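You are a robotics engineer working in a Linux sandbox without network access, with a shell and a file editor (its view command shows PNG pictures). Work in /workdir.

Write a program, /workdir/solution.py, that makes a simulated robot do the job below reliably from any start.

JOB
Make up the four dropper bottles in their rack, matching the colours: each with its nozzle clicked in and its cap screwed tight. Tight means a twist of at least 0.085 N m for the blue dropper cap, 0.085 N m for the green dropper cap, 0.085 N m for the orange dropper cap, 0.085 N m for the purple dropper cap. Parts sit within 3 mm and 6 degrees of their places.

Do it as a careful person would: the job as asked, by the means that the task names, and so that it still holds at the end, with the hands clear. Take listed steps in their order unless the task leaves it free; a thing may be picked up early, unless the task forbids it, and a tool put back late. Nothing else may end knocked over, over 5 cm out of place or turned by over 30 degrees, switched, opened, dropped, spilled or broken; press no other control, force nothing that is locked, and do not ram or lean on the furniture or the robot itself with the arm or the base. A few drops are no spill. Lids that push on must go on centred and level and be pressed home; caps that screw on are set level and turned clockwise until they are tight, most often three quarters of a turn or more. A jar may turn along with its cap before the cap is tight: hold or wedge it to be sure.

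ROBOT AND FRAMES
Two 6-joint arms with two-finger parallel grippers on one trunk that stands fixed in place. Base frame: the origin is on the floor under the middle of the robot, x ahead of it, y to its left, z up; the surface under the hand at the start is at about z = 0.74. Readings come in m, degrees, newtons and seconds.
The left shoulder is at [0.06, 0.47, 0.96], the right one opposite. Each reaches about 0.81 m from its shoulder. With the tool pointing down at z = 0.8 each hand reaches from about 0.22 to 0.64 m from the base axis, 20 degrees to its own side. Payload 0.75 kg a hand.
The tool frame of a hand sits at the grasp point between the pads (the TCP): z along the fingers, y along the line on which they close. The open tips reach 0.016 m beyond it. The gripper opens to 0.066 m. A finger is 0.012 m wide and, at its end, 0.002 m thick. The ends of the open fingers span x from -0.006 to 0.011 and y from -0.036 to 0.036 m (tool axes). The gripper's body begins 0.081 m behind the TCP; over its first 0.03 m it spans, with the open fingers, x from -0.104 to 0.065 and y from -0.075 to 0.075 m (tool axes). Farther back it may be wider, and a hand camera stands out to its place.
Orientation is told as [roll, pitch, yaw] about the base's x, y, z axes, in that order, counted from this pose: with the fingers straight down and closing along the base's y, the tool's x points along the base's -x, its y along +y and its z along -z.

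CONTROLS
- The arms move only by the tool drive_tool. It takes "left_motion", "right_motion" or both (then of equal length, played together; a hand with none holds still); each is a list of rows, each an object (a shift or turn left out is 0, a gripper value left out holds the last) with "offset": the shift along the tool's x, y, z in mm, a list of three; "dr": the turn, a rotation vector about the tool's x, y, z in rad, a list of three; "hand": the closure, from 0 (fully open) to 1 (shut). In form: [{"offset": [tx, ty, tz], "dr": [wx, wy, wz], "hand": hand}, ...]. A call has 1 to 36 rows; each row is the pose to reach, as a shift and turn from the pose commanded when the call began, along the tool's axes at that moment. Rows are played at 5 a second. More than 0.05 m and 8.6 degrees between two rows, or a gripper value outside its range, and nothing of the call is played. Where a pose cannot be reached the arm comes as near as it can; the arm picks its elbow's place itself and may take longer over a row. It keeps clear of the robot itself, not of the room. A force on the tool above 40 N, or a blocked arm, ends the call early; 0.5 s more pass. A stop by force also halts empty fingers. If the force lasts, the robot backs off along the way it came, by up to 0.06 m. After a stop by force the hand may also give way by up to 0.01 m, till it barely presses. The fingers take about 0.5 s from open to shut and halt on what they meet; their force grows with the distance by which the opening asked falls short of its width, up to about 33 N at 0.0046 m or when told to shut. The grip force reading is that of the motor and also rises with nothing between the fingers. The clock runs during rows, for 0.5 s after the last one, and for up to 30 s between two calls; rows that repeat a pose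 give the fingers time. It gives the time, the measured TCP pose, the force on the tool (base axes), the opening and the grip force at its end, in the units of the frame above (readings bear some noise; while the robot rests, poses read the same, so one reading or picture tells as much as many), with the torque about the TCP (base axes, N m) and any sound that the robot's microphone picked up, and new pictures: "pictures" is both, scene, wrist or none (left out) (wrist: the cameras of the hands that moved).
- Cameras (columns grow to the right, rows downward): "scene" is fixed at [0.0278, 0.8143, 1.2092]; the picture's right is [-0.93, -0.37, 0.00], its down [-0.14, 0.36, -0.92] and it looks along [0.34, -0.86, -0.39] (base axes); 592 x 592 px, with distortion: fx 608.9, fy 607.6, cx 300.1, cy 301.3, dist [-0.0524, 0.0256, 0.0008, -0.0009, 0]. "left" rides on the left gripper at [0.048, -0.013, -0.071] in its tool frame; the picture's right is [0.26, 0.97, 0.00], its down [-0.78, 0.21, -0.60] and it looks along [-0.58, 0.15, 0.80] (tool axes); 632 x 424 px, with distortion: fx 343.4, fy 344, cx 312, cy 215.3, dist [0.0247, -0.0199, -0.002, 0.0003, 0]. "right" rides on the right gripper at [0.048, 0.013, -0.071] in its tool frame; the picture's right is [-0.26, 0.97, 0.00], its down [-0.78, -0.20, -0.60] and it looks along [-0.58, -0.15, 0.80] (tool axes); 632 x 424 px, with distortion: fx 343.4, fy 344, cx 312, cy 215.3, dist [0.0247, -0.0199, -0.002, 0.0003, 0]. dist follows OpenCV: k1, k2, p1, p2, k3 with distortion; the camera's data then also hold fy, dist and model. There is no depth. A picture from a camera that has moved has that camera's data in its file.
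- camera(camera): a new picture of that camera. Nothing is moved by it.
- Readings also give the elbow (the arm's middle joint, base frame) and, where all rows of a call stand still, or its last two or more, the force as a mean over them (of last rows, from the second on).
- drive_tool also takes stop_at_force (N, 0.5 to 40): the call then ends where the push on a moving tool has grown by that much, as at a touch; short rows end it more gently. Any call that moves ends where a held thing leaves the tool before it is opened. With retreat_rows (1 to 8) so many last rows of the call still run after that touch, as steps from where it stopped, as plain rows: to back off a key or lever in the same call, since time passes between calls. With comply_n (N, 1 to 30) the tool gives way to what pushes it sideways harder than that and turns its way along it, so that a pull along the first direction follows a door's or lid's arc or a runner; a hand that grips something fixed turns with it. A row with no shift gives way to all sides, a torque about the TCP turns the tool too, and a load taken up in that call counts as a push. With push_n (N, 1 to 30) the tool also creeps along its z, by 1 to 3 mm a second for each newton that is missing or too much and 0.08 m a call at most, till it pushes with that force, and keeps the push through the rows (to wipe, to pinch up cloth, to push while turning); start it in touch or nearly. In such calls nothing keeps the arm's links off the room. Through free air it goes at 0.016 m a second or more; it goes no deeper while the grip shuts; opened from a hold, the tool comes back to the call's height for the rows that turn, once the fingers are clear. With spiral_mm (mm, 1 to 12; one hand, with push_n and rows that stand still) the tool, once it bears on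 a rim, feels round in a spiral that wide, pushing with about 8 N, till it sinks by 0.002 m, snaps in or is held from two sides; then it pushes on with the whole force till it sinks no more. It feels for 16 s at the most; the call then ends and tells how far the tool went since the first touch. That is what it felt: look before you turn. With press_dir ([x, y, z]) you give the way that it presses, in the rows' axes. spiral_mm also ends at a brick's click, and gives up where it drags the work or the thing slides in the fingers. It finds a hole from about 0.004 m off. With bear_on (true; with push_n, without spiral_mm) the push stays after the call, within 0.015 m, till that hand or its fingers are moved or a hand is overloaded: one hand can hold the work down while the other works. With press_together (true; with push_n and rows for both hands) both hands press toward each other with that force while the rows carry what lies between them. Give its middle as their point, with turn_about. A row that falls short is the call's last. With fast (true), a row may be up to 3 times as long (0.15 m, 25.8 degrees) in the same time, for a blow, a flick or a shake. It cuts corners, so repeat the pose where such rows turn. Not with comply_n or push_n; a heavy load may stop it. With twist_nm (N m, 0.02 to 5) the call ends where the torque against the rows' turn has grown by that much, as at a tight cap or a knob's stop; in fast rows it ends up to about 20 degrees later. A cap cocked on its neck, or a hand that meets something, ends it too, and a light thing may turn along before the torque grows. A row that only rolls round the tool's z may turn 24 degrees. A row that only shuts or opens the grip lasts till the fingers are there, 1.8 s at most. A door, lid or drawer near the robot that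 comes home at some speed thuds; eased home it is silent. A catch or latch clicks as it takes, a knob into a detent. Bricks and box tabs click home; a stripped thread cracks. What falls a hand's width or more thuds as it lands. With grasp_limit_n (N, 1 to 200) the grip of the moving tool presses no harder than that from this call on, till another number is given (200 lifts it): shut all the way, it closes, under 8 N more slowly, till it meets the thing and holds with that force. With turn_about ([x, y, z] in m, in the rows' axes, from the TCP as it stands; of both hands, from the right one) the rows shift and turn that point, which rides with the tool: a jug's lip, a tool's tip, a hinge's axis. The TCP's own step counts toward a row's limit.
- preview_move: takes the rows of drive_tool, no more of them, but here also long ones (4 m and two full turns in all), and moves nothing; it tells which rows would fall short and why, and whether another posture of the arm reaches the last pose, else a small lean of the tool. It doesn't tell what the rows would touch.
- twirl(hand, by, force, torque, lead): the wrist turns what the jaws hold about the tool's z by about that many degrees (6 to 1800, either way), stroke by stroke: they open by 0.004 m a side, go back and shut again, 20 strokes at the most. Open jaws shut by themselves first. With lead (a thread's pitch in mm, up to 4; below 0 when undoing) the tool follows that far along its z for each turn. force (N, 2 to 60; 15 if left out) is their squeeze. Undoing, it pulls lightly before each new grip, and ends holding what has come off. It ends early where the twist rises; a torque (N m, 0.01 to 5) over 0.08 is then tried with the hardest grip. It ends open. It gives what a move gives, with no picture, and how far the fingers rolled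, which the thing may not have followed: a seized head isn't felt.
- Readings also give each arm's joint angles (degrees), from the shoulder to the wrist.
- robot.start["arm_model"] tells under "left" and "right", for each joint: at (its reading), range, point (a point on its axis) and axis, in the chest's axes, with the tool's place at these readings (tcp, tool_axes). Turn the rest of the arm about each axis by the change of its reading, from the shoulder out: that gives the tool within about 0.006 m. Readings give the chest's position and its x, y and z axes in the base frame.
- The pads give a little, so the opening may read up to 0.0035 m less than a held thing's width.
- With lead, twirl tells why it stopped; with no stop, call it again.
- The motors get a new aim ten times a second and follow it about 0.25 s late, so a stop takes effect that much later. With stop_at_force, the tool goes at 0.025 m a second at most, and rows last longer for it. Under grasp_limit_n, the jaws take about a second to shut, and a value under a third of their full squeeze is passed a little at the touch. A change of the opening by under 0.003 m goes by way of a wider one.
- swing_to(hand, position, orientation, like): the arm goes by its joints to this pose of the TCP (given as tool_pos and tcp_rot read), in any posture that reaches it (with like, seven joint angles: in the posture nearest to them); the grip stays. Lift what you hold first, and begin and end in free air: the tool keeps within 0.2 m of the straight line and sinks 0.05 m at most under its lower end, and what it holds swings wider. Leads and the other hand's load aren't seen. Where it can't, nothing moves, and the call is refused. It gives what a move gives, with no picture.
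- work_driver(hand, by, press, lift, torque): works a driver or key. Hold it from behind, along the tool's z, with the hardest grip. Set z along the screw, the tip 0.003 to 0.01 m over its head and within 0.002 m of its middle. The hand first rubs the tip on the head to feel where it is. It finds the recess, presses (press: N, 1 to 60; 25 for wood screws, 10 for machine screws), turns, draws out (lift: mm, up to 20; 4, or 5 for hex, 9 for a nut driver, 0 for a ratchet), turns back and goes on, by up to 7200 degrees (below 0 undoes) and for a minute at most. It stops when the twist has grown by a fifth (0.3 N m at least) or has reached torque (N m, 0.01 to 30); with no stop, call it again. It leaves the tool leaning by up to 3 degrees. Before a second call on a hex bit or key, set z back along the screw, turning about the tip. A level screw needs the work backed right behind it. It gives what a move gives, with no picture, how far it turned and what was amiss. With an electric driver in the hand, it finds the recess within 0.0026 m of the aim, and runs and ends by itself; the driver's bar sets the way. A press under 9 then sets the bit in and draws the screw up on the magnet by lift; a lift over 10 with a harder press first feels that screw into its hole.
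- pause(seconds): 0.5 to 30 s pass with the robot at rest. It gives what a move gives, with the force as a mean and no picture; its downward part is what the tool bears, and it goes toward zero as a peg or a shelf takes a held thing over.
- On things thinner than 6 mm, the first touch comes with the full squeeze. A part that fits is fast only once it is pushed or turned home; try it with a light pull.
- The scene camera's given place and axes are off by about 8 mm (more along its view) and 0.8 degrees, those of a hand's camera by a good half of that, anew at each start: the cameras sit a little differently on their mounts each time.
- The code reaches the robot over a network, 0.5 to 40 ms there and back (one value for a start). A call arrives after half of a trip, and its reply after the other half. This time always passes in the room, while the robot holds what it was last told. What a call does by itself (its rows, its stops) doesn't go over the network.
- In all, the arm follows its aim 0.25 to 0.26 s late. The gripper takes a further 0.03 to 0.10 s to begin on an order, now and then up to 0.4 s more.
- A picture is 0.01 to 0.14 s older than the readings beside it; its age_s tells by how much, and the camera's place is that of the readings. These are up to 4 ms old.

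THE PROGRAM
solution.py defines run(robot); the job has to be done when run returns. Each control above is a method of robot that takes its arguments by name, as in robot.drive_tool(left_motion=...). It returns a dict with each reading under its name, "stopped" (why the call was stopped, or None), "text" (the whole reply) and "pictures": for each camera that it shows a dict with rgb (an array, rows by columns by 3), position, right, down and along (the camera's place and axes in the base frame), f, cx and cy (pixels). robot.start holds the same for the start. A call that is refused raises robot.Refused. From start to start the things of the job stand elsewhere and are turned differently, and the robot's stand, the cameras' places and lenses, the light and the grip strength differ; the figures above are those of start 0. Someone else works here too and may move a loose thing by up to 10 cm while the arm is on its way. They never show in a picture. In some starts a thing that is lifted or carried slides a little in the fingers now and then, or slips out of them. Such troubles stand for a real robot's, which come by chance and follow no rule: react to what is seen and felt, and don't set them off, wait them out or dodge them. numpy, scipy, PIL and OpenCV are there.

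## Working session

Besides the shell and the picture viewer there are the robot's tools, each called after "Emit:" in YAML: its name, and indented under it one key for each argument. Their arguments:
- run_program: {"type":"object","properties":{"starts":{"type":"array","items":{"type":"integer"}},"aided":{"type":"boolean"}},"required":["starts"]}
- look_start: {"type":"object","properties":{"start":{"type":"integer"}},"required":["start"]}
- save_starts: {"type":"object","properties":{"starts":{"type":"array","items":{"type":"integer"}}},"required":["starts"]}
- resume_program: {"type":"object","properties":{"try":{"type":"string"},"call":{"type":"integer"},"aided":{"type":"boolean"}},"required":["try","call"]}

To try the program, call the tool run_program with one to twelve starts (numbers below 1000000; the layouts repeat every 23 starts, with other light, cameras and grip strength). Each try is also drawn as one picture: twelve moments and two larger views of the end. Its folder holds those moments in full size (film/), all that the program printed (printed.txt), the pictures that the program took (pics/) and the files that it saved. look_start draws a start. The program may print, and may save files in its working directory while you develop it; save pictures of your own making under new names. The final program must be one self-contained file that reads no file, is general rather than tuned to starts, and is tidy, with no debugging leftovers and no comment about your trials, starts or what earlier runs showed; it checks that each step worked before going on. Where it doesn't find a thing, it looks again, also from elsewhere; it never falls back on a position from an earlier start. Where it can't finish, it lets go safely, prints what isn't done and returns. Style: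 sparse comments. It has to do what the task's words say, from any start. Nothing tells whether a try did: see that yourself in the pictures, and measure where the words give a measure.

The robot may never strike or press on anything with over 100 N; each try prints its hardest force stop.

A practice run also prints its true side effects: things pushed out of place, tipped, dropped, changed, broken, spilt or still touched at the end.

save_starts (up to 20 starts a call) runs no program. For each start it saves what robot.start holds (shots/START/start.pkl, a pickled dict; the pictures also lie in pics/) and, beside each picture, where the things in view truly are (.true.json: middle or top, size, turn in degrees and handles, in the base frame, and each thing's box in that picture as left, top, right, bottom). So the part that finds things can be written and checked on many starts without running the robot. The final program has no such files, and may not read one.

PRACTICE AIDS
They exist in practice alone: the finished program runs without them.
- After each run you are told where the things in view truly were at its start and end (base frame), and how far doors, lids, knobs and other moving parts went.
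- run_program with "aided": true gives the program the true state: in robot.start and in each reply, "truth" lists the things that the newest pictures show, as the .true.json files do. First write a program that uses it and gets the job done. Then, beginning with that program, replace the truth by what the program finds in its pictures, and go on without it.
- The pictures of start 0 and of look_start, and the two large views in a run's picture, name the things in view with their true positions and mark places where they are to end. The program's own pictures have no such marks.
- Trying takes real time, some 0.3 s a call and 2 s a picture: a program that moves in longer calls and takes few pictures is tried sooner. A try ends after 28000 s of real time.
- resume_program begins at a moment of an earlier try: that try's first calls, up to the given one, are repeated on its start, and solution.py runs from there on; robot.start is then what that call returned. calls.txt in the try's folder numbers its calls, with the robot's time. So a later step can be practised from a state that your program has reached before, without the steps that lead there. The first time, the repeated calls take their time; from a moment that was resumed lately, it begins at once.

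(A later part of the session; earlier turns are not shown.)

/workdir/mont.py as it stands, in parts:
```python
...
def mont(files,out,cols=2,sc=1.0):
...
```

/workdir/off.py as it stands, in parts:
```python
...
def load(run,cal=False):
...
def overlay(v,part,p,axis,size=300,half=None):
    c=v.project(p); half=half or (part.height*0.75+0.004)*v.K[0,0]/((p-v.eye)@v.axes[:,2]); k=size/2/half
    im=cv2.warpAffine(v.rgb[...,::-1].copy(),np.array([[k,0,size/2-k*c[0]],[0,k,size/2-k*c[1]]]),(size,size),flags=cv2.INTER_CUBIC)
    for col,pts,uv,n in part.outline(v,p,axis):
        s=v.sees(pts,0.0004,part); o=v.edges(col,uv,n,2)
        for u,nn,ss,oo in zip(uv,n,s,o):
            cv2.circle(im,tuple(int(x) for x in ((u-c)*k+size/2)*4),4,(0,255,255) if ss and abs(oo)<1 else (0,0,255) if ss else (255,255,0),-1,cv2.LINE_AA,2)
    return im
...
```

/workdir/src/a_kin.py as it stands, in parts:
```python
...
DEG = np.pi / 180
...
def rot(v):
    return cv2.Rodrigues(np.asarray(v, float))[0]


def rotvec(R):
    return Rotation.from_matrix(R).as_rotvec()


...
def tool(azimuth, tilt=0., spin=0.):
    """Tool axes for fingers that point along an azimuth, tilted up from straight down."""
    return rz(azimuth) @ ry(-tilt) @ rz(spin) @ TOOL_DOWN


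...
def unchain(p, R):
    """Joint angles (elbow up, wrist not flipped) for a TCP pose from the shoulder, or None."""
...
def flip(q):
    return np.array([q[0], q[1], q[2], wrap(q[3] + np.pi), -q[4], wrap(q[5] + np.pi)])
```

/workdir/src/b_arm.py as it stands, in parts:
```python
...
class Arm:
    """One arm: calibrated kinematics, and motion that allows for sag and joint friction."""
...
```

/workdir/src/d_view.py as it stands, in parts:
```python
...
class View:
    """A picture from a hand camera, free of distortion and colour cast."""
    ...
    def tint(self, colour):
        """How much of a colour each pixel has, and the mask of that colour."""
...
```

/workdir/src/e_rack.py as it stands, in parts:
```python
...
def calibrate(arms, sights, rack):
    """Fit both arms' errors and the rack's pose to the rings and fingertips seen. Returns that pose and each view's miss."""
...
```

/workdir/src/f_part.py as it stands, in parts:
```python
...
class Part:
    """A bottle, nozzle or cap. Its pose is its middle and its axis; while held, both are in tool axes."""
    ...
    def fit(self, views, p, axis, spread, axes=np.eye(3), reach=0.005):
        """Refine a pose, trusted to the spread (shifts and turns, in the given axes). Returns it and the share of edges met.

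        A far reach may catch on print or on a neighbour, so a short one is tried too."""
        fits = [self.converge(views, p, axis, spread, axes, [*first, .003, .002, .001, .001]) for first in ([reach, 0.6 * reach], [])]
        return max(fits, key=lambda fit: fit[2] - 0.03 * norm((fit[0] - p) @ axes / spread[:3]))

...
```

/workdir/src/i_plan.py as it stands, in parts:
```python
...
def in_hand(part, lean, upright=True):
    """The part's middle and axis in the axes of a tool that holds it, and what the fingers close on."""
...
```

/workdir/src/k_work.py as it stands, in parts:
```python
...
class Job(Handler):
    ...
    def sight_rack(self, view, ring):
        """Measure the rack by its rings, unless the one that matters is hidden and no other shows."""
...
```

View /workdir/v/m.png

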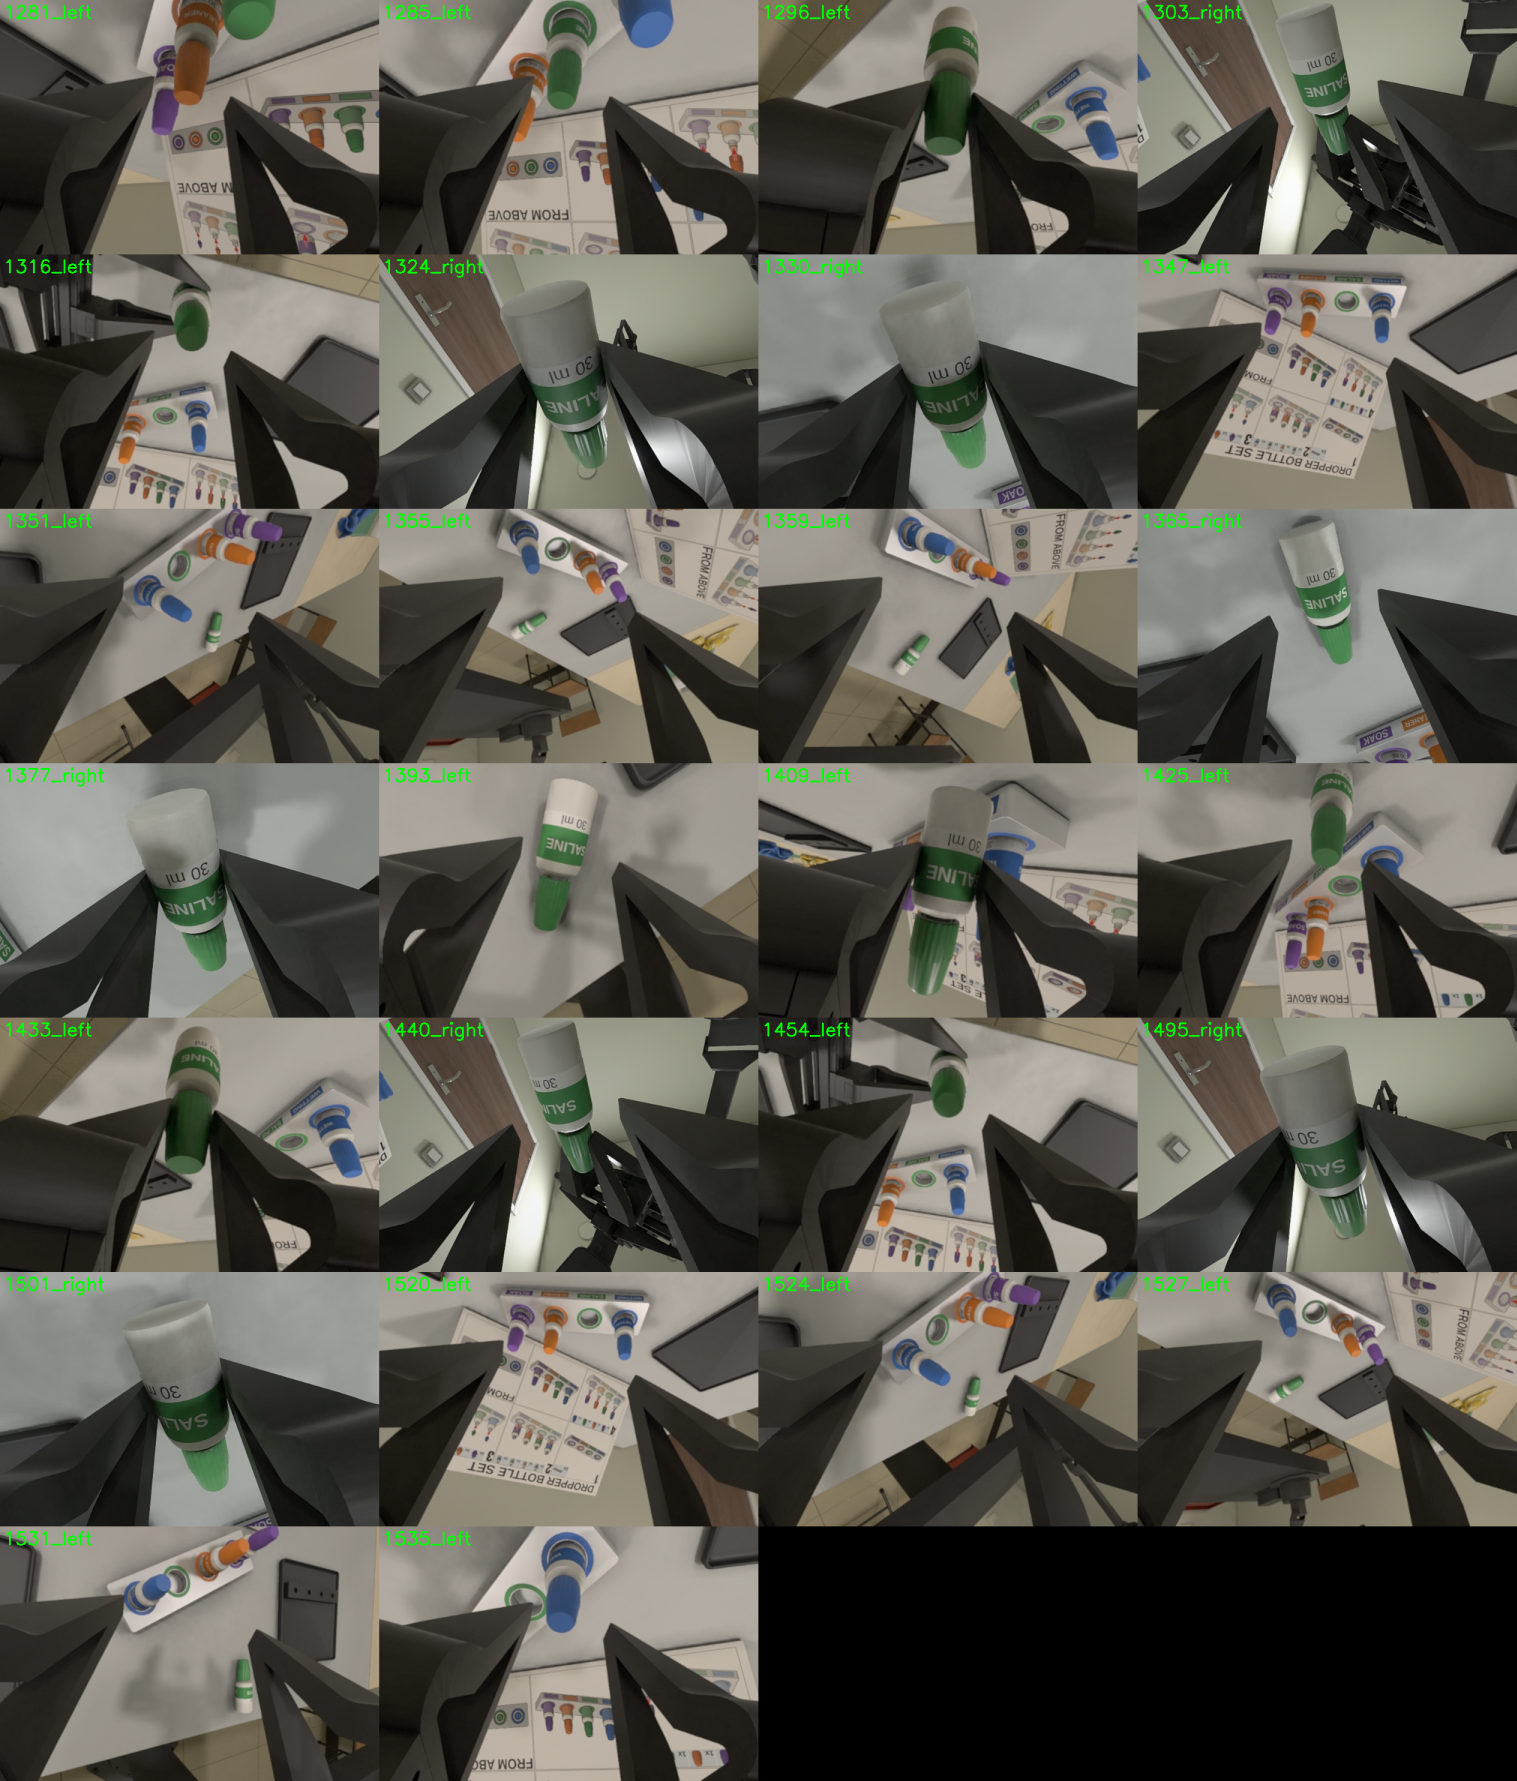

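```bash
cd /workdir && cat runs/048_start6121/pics/1316_left.json; echo; sed -n '1285,1325p;1440,1496p' runs/048_start6121/calls.txt | awk '{printf "%s:%s:%s ",$1,$2,substr($4,1,2)}'
```

```text
{"position": [0.29, 0.092, 1.0063], "right": [-0.1243, 0.9921, 0.0177], "down": [0.7587, 0.0836, 0.6461], "along": [0.6395, 0.0937, -0.7631], "f": 343.4, "cx": 312.0, "cy": 215.3, "fy": 344.0, "dist": [0.0247, -0.0199, -0.002, 0.0003, 0], "model": "radial", "age_s": 0.02}
1285:1388.3:sw 1286:1389.7:sw 1287:1390.7:pa 1288:1390.7:ca 1289:1395.2:sw 1290:1396.2:pa 1291:1396.2:ca 1292:1397.7:sw 1293:1399.2:sw 1294:1400.2:pa 1295:1400.2:ca 1296:1407.2:sw 1297:1408.7:sw 1298:1410.1:sw 1299:1411.5:sw 1300:1412.6:pa 1301:1412.6:ca 1302:1413.9:dr 1303:1414.7:sw 1304:1415.6:dr 1305:1416.5:dr 1306:1417.2:sw 1307:1418.0:sw 1308:1418.7:sw 1309:1420.0:dr 1310:1421.7:dr 1311:1424.3:sw 1312:1425.3:pa 1313:1425.3:ca 1314:1427.3:dr 1315:1428.4:dr 1316:1429.2:sw 1317:1429.9:sw 1318:1430.8:dr 1319:1431.7:dr 1320:1432.6:dr 1321:1433.5:dr 1322:1435.0:dr 1323:1438.2:sw 1324:1439.6:sw 1325:1440.5:dr 1440:1567.3:dr 1441:1568.2:dr 1442:1569.2:dr 1443:1570.3:dr 1444:1571.8:dr 1445:1573.2:sw 1446:1574.7:sw 1447:1575.6:dr 1448:1577.2:sw 1449:1578.6:sw 1450:1579.6:pa 1451:1579.6:ca 1452:1581.0:sw 1453:1582.4:sw 1454:1583.4:pa 1455:1583.4:ca 1456:1587.9:sw 1457:1588.9:pa 1458:1588.9:ca 1459:1590.3:sw 1460:1591.7:sw 1461:1592.7:pa 1462:1592.7:ca 1463:1594.5:dr 1464:1597.3:sw 1465:1598.3:pa 1466:1598.3:ca 1467:1599.7:dr 1468:1600.4:sw 1469:1601.3:dr 1470:1602.2:dr 1471:1603.0:sw 1472:1603.7:sw 1473:1604.4:sw 1474:1606.3:dr 1475:1608.0:dr 1476:1609.5:sw 1477:1610.5:pa 1478:1610.5:ca 1479:1611.5:dr 1480:1613.0:sw 1481:1614.5:sw 1482:1616.0:sw 1483:1617.5:sw 1484:1618.5:pa 1485:1618.5:ca 1486:1619.8:dr 1487:1620.5:sw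 1488:1621.5:dr 1489:1622.4:dr 1490:1623.1:sw 1491:1623.8:sw 1492:1624.6:sw 1493:1626.7:dr 1494:1627.6:dr 1495:1628.7:dr 1496:1630.2:dr 
```

Emit:
save_starts:
  starts: [6121]

```text
shots/6121: start.pkl, pics/000_scene.true.json, pics/000_right.true.json, pics/000_left.true.json
```

```bash
cd /workdir && cat > rec.py <<'E'
from off import *
import json
from mont import mont
def rebuild(run,last=135):
    run=glob.glob('runs/%s*'%run)[0]; st=pickle.load(open('shots/%s/start.pkl'%run.split('start')[-1],'rb'))
    job=types.SimpleNamespace(robot=types.SimpleNamespace(start=st)); A=[Arm(job,'left'),Arm(job,'right')]
    F={int(f.split('/')[-1].split('_')[0]):f for f in glob.glob(run+'/pics/*.png') if '/000_' not in f}
    def view(n,width=0.066,held=None):
        f=F[n]; pic={k:np.array(v) if isinstance(v,list) else v for k,v in json.load(open(f[:-3]+'json')).items()}; pic['rgb']=cv2.imread(f)[...,::-1].copy()
        a=A['right' in f]; R=rot(rotvec(np.c_[pic['right'],pic['down'],pic['along']]))@a.mount_R.T
        q=unchain(pic['position']-R@a.mount_p-a.shoulder,R); a.q=flip(q) if abs(q[3])>np.pi/2+.3 else q; a.width=width; a.held=held
        v=View(a,pic); v.n=n; v.rgb=cv2.undistort(pic['rgb'],v.K,pic['dist'].astype(float)); return v
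    V=[view(n) for n in sorted(F) if n<=last]
    rack,s=sight_rack(V,.07); rack,rms=calibrate(A,s,rack); print('rack',rack,'rms',np.median(rms))
    return A,view,rack
E
cat > t77.py <<'E'
from rec import *
np.set_printoptions(precision=1)
A,view,rack=rebuild('048_start6121'); ims=[]
for col,held,side,top in(('orange',1189,1197,1211),('green',1296,1303,1316),('green',1433,1440,1454),('green',1739,1746,1759),('green',1910,1918,1930),('blue',2078,2085,2098)):
    b=Part('bottle',col,None,Part('cap',col)); v=view(held,.0207); best=None
    for lean in(20,29,35,40,45):
        g=in_hand(b,lean); f=b.fit([v],v.tcp+v.tool@g.p,v.tool@g.axis,[.001,.0004,.001,.02,.04,.02],v.tool)
        if not best or f[2]>best[2]: best=f
    p,axis,s=best; print(col,held,'held',p*1e3,axis/DEG,'%.2f'%s)
    v=view(side,.048); p,axis,s=Part('bottle',col).fit([v],p,axis,[.005,.005,.0004,.04,.04,.04],v.axes,.01); print('  side',p*1e3,axis/DEG,'%.2f'%s); ims.append(overlay(v,b,p,axis))
    v=view(top,.038); ims.append(overlay(v,b,p,axis,half=90)); p2,axis2,s=b.fit([v],p,axis,[.005,.005,.005,.04,.04,.04],v.axes,.01); print('  top ',p2*1e3,axis2/DEG,'%.2f'%s,'cap shift',(p2+.041*axis2-p-.041*axis)*1e3); ims.append(overlay(v,b,p2,axis2,half=90))
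    ims.append(cv2.cvtColor(cv2.resize(v.tint(col)[1][:260,190:450]*255,(300,300)),cv2.COLOR_GRAY2BGR))
mont(ims,'v/m.png',4,1)
E
python t77.py
```

```text
rack [ 0.6  0.1 -1.1] rms 0.18808896304281103
orange 1189 held [381.2 100.5 880.3] [-0.1 -2.2 57.3] 0.78
  side [382.3 100.3 879.3] [-1.9 -1.5 57.2] 0.87
  top  [382.   99.9 881.8] [-0.8 -1.  57.3] 0.84 cap shift [ 0.5 -0.1  2.5]
green 1296 held [339.3 101.2 848.9] [ 1.3 -1.1 57.3] 0.59
  side [339.9 101.  848.6] [ 0.3 -0.4 57.3] 0.82
  top  [336.7 101.5 850.1] [ 1.  -0.3 57.3] 0.39 cap shift [-2.8  0.6  1.5]
green 1433 held [338.5 100.2 849.4] [ 0.7 -1.8 57.3] 0.64
  side [339.4 100.8 848. ] [-0.5 -1.2 57.3] 0.82
  top  [339.  100.8 850.4] [ 0.6 -1.2 57.3] 0.51 cap shift [0.4 0.1 2.3]
green 1739 held [337.9 100.3 848.7] [ 1.  -0.8 57.3] 0.58
  side [337.9 100.1 849.1] [ 0.3 -0.1 57.3] 0.77
  top  [337.8 100.7 849.9] [ 0.8  0.2 57.3] 0.48 cap shift [0.3 0.9 0.8]
green 1910 held [338.6 100.7 848.7] [-0.1 -1.8 57.3] 0.62
  side [338.7 100.7 849. ] [-0.8 -1.3 57.3] 0.83
  top  [339.5 101.7 851.2] [-1.2 -1.5 57.3] 0.42 cap shift [0.6 0.9 2.2]
blue 2078 held [337.6 100.5 849.8] [ 0.8 -1.4 57.3] 0.00
  side [337.6 100.5 849.8] [ 0.8 -1.4 57.3] 0.00
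  top  [337.6 100.5 849.8] [ 0.8 -1.4 57.3] 0.00 cap shift [-0. -0. -0.]
```

View /workdir/v/m.png

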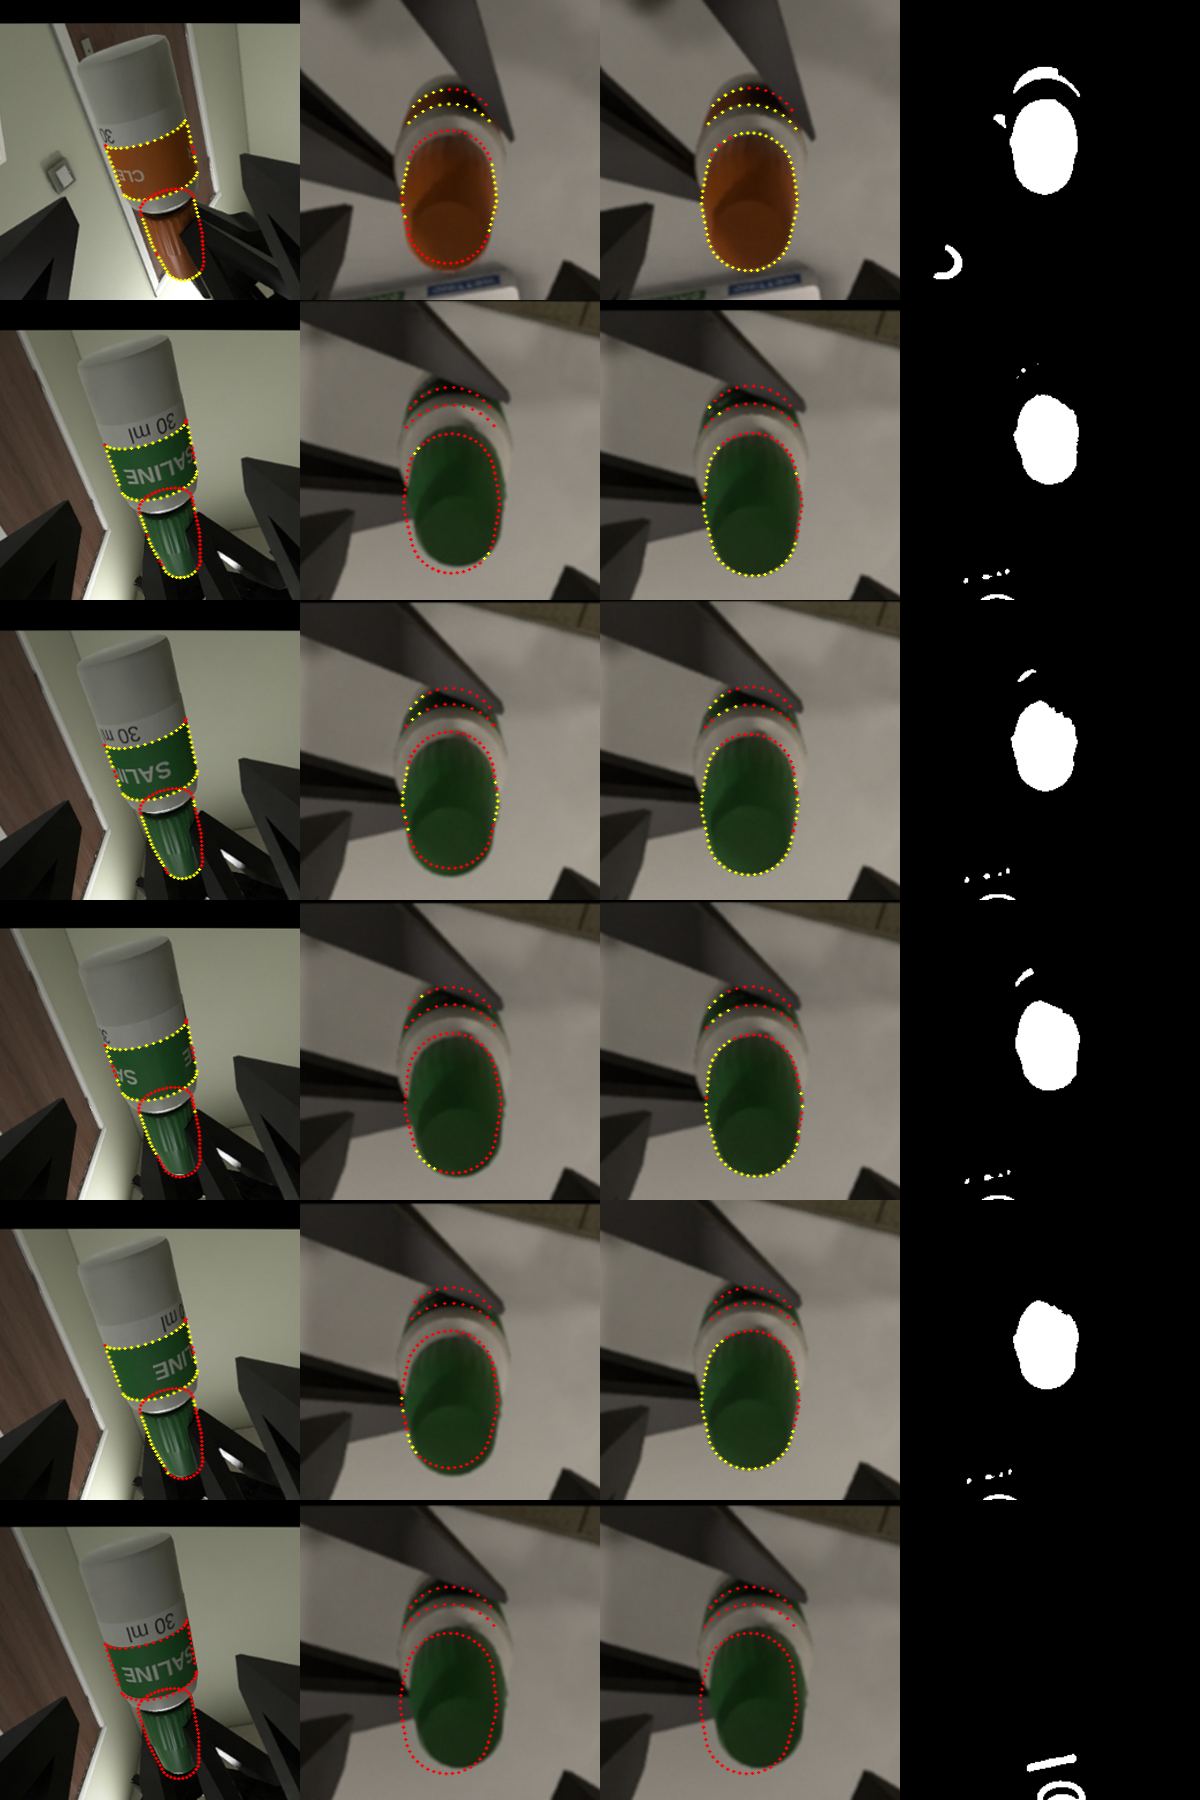

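```bash
cd /workdir && cat > cs.py <<'E'
import sys,glob
run=glob.glob('runs/%s*'%sys.argv[1])[0]
P=sorted(int(f.split('/')[-1].split('_')[0]) for f in glob.glob(run+'/pics/*.png') if '/000_' not in f)
L=[l.split() for l in open(run+'/calls.txt') if l[0].isdigit()]; k=0; t0=0; a,b=map(int,sys.argv[2].split('-')); cur=0
for l in L:
    t=float(l[1])
    if l[3]=='camera':
        cur=P[k]; k+=1
        if a<=cur<=b: print('\npic',cur,'call',l[0],end=': ')
    elif a<=cur<=b: print('%s%.1f'%(l[3][0],t-t0),end=' ')
    t0=t
print()
E
python cs.py 048_start6121 1041-2134 | awk 'NF>14'
```

```text
pic 1041 call 983: d1.4 s0.7 d1.1 d1.0 s0.7 s0.7 d1.3 d1.8 s1.7 s1.4 p1.0 
pic 1063 call 1004: d1.4 d1.1 d0.9 s0.8 s0.7 s0.7 s0.7 d1.9 d0.9 d1.3 d1.5 s0.9 s1.6 s1.5 p1.0 
pic 1079 call 1020: d1.4 d0.9 d0.9 d1.8 d0.9 d0.9 d1.2 d0.9 d0.9 d1.1 d0.9 d0.9 d1.1 d0.9 d0.9 d1.2 d0.9 d1.5 d3.9 d1.7 d1.1 d0.9 d1.2 d0.9 d0.9 d0.9 d0.9 d1.1 d1.1 d0.9 d0.9 d1.2 d0.9 d1.3 d3.9 d1.3 d1.2 d0.9 d1.1 d1.1 d0.9 d1.3 d1.6 s1.3 s1.4 s0.9 p1.0 
pic 1128 call 1068: d1.4 d1.1 d0.9 s0.7 s0.7 s0.8 s0.7 s0.7 d1.3 d0.9 d1.2 d1.5 s1.5 s1.5 s1.5 s1.5 s1.0 s1.4 s1.4 p1.0 
pic 1149 call 1089: d1.6 d0.9 s0.8 s0.7 s0.8 s0.7 s0.7 s0.7 s0.8 s0.7 d0.9 d0.9 d0.9 s0.8 s0.7 d0.9 d0.9 d1.0 d1.1 d1.5 p1.0 
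pic 1197 call 1136: d1.3 d1.1 d0.9 s0.8 s0.7 s0.8 d1.8 d0.9 d0.9 d1.5 s1.6 s0.9 p1.0 
pic 1211 call 1150: d1.3 s0.8 d1.1 d0.9 s0.7 s0.7 d1.9 d1.0 d1.1 d0.9 d0.9 d0.9 d1.1 d0.9 d0.9 d1.0 d1.1 d0.9 d1.1 d0.9 d1.1 d3.9 d1.3 d1.1 d1.2 d1.0 d0.9 d0.9 d1.1 d0.9 d1.1 d1.5 s1.7 s0.8 p1.1 
pic 1248 call 1186: d1.3 d0.9 d1.0 d1.3 d0.9 d1.1 d1.5 s1.5 s1.5 s1.4 s1.5 s1.5 p1.0 
pic 1262 call 1200: d1.8 d1.1 s0.8 s0.7 s0.7 s0.8 s0.7 s0.7 d0.9 d0.9 d0.9 d0.9 d0.9 d1.0 d0.9 d1.4 d1.5 p1.0 
pic 1303 call 1240: d1.4 s0.7 d0.9 d0.9 s0.7 d1.9 d0.9 d1.1 d1.6 s1.3 s0.9 p1.0 
pic 1330 call 1267: d1.8 d1.1 s0.7 s0.8 s0.7 d0.9 d0.9 d0.9 d0.9 d1.6 s1.4 s1.4 d0.9 s1.6 s1.4 p1.0 
pic 1365 call 1301: d1.3 s0.8 d0.9 d0.9 s0.7 s0.8 s0.7 d1.3 d1.7 s2.6 p1.0 
pic 1377 call 1313: d2.0 d1.1 s0.8 s0.7 d0.9 d0.9 d0.9 d0.9 d1.5 s3.2 s1.4 d0.9 s1.7 s1.8 p1.0 
pic 1393 call 1329: d1.3 d1.1 d0.9 s0.8 d1.3 d1.7 s1.4 s1.2 s1.1 s1.2 s0.9 p1.0 
pic 1409 call 1342: d2.1 d1.1 s0.7 d0.9 d0.9 d0.9 d1.1 d1.6 d1.0 s0.9 s1.3 s1.4 s0.8 p1.0 
pic 1440 call 1372: d1.3 s0.8 d0.9 d0.9 s0.7 s0.7 s0.8 d1.9 d0.9 d1.1 d1.5 s1.4 p1.0 
pic 1454 call 1386: d1.3 d1.1 d0.9 s0.8 s0.7 s0.7 d1.9 d0.9 d1.0 d0.9 d1.1 d1.1 d0.9 d0.9 d0.9 d0.9 d1.1 d0.9 d1.2 d0.9 d0.9 d3.9 d1.3 d1.1 d0.9 d1.6 d1.0 d1.4 d1.6 d1.4 d1.6 d1.0 d1.1 d1.5 s1.4 s1.4 d0.9 d1.7 p1.0 
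pic 1501 call 1432: d2.0 d1.1 s0.7 s0.7 s0.8 s0.7 s0.7 d0.9 d0.9 d1.0 d1.1 d1.5 s1.4 s1.5 d0.9 s1.6 s1.4 p1.0 
pic 1535 call 1466: d1.4 s0.7 d0.9 d0.9 s0.8 s0.7 s0.7 d1.9 d1.7 s1.5 p1.0 
pic 1554 call 1485: d1.3 s0.7 d1.0 d0.9 s0.7 s0.7 s0.8 d2.1 d0.9 d1.1 d1.5 s1.4 p1.0 
pic 1569 call 1499: d1.3 d0.9 d1.0 s0.7 d1.8 d0.9 d1.1 d1.2 d0.9 d0.9 d1.1 d0.9 d0.9 d1.1 d0.9 d0.9 d1.1 d1.0 d0.9 d3.9 d1.3 d1.1 d0.9 d1.1 d0.9 d1.0 d1.1 d0.9 d1.1 d0.9 d1.4 d1.6 d1.6 d0.9 d1.2 d3.9 d1.8 d1.1 d0.9 d1.1 d0.9 d0.9 d1.1 d1.6 s1.0 p1.0 
pic 1616 call 1546: d1.3 s0.7 d1.1 d1.0 s0.7 s0.7 s0.8 d1.3 d0.9 d1.5 d1.5 s1.5 s1.5 s1.5 s1.5 s1.3 s0.8 p1.1 
pic 1635 call 1565: d1.7 d1.0 s0.7 d0.9 d0.9 d0.9 d0.9 d0.9 d1.0 d0.9 d0.9 d0.9 d1.5 p1.0 
pic 1657 call 1586: d1.4 s0.7 s0.7 d0.9 d0.9 s0.8 s0.7 s0.7 s0.8 d1.3 d1.7 s2.6 p1.0 
pic 1671 call 1600: d1.8 d1.1 s0.8 s0.7 s0.8 s0.7 s0.7 s0.7 s0.7 d0.9 d0.9 d1.0 d0.9 d1.1 d1.5 s2.9 s1.4 d1.2 s1.7 s1.7 p1.0 
pic 1693 call 1622: d1.4 d1.1 d0.9 s0.7 d1.3 d1.8 s1.3 s1.2 s1.2 s1.3 s0.8 p1.1 
pic 1708 call 1635: d1.9 d1.1 s0.7 s0.8 s0.7 s0.7 s0.7 s0.8 s0.7 s0.7 d0.9 d0.9 d0.9 d1.0 d1.5 d1.0 s0.9 s1.3 s1.3 s0.9 p1.0 
pic 1746 call 1672: d1.3 s0.8 d0.9 d0.9 s0.7 s0.8 d1.8 d0.9 d1.1 d1.5 s1.4 p1.0 
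pic 1759 call 1685: d1.3 d1.0 d0.9 s0.7 s0.7 s0.8 s0.7 s0.7 d1.3 d1.1 d1.4 d1.1 d0.9 d1.7 d1.1 d1.4 d1.4 d1.6 s0.7 d0.9 d1.1 d1.5 s1.4 s1.4 d0.9 d1.7 p1.0 
pic 1793 call 1719: d1.9 d1.1 s0.8 s0.7 s0.7 s0.8 s0.7 s0.7 s0.7 s0.7 s0.8 d0.9 d0.9 d0.9 d0.9 d0.9 d1.5 s1.5 s1.5 d1.2 s1.5 s1.5 p1.0 
pic 1845 call 1770: d1.9 d1.1 s0.8 s0.7 s0.7 s0.7 s0.7 s0.8 d0.9 d0.9 d1.1 d0.9 d1.5 s3.0 s1.4 d0.9 s1.7 s1.8 p1.0 
pic 1865 call 1790: d1.3 d1.2 d0.9 s0.7 d1.3 d1.7 s1.4 s1.2 s1.1 s1.2 s0.9 p1.0 
pic 1881 call 1803: d2.0 d1.1 s0.7 s0.7 d0.9 d1.0 d0.9 d1.1 d1.5 d1.0 s0.9 s1.4 s1.3 s0.8 p1.1 
pic 1897 call 1819: d1.3 d0.9 d0.9 s0.8 s0.7 s0.7 s0.7 s0.8 d1.8 d1.7 s1.3 p1.0 
pic 1918 call 1839: d1.4 d1.1 d0.9 s0.7 s0.7 d2.0 d0.9 d1.1 d1.5 s1.4 p1.0 
pic 1930 call 1851: d1.3 s0.8 s0.7 d1.1 d0.9 s0.7 d1.8 d1.6 d0.9 d1.1 d0.9 d0.9 d1.6 d1.4 d1.4 d1.4 s0.7 d0.9 d1.1 d1.5 s1.4 s1.4 d0.9 d1.7 p1.1 
pic 1962 call 1883: d1.9 d1.1 s0.7 s0.7 s0.8 s0.7 s0.7 s0.8 d0.9 d0.9 d0.9 d0.9 d1.5 s1.5 s1.6 d1.1 s1.5 s1.5 p1.0 
pic 2011 call 1931: d1.2 d1.1 s0.8 d0.9 d0.9 d0.9 d1.1 d1.5 s2.9 s1.4 d1.1 s1.7 s1.7 p1.0 
pic 2026 call 1946: d1.3 s0.8 s0.7 d1.1 d0.9 s0.8 s0.7 s0.7 s0.7 s0.8 d1.3 d1.7 s1.4 s1.2 s1.0 s0.9 s1.3 s0.8 p1.0 
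pic 2049 call 1966: d1.9 d1.2 s0.7 s0.7 s0.8 s0.7 s0.7 d0.9 d0.9 d0.9 d1.1 d1.5 d1.0 s1.0 s1.3 s1.3 s0.9 p1.0 
pic 2085 call 2002: d1.3 d1.0 d0.9 s0.7 s0.7 d1.9 d0.9 d1.2 d1.5 s1.3 s0.9 p1.0 
pic 2098 call 2015: d1.3 d1.0 d0.9 s0.7 d1.9 d1.6 d0.9 d1.1 d0.9 d1.0 d1.1 d1.5 s1.2 s0.9 p1.0 
pic 2115 call 2031: d1.4 d1.1 d0.9 s0.7 s0.8 s0.7 s0.7 s0.7 d1.9 d0.9 d1.3 d1.6 s1.5 s1.5 s1.4 s1.5 s1.4 p1.1 
pic 2134 call 2050: d2.3 d0.9 s0.7 s0.8 s0.7 s0.7 s0.7 s0.7 d1.0 d0.9 d0.9 d0.9 s0.7 s0.8 d0.9 d0.9 d0.9 d1.1 d1.5 p1.0 
```

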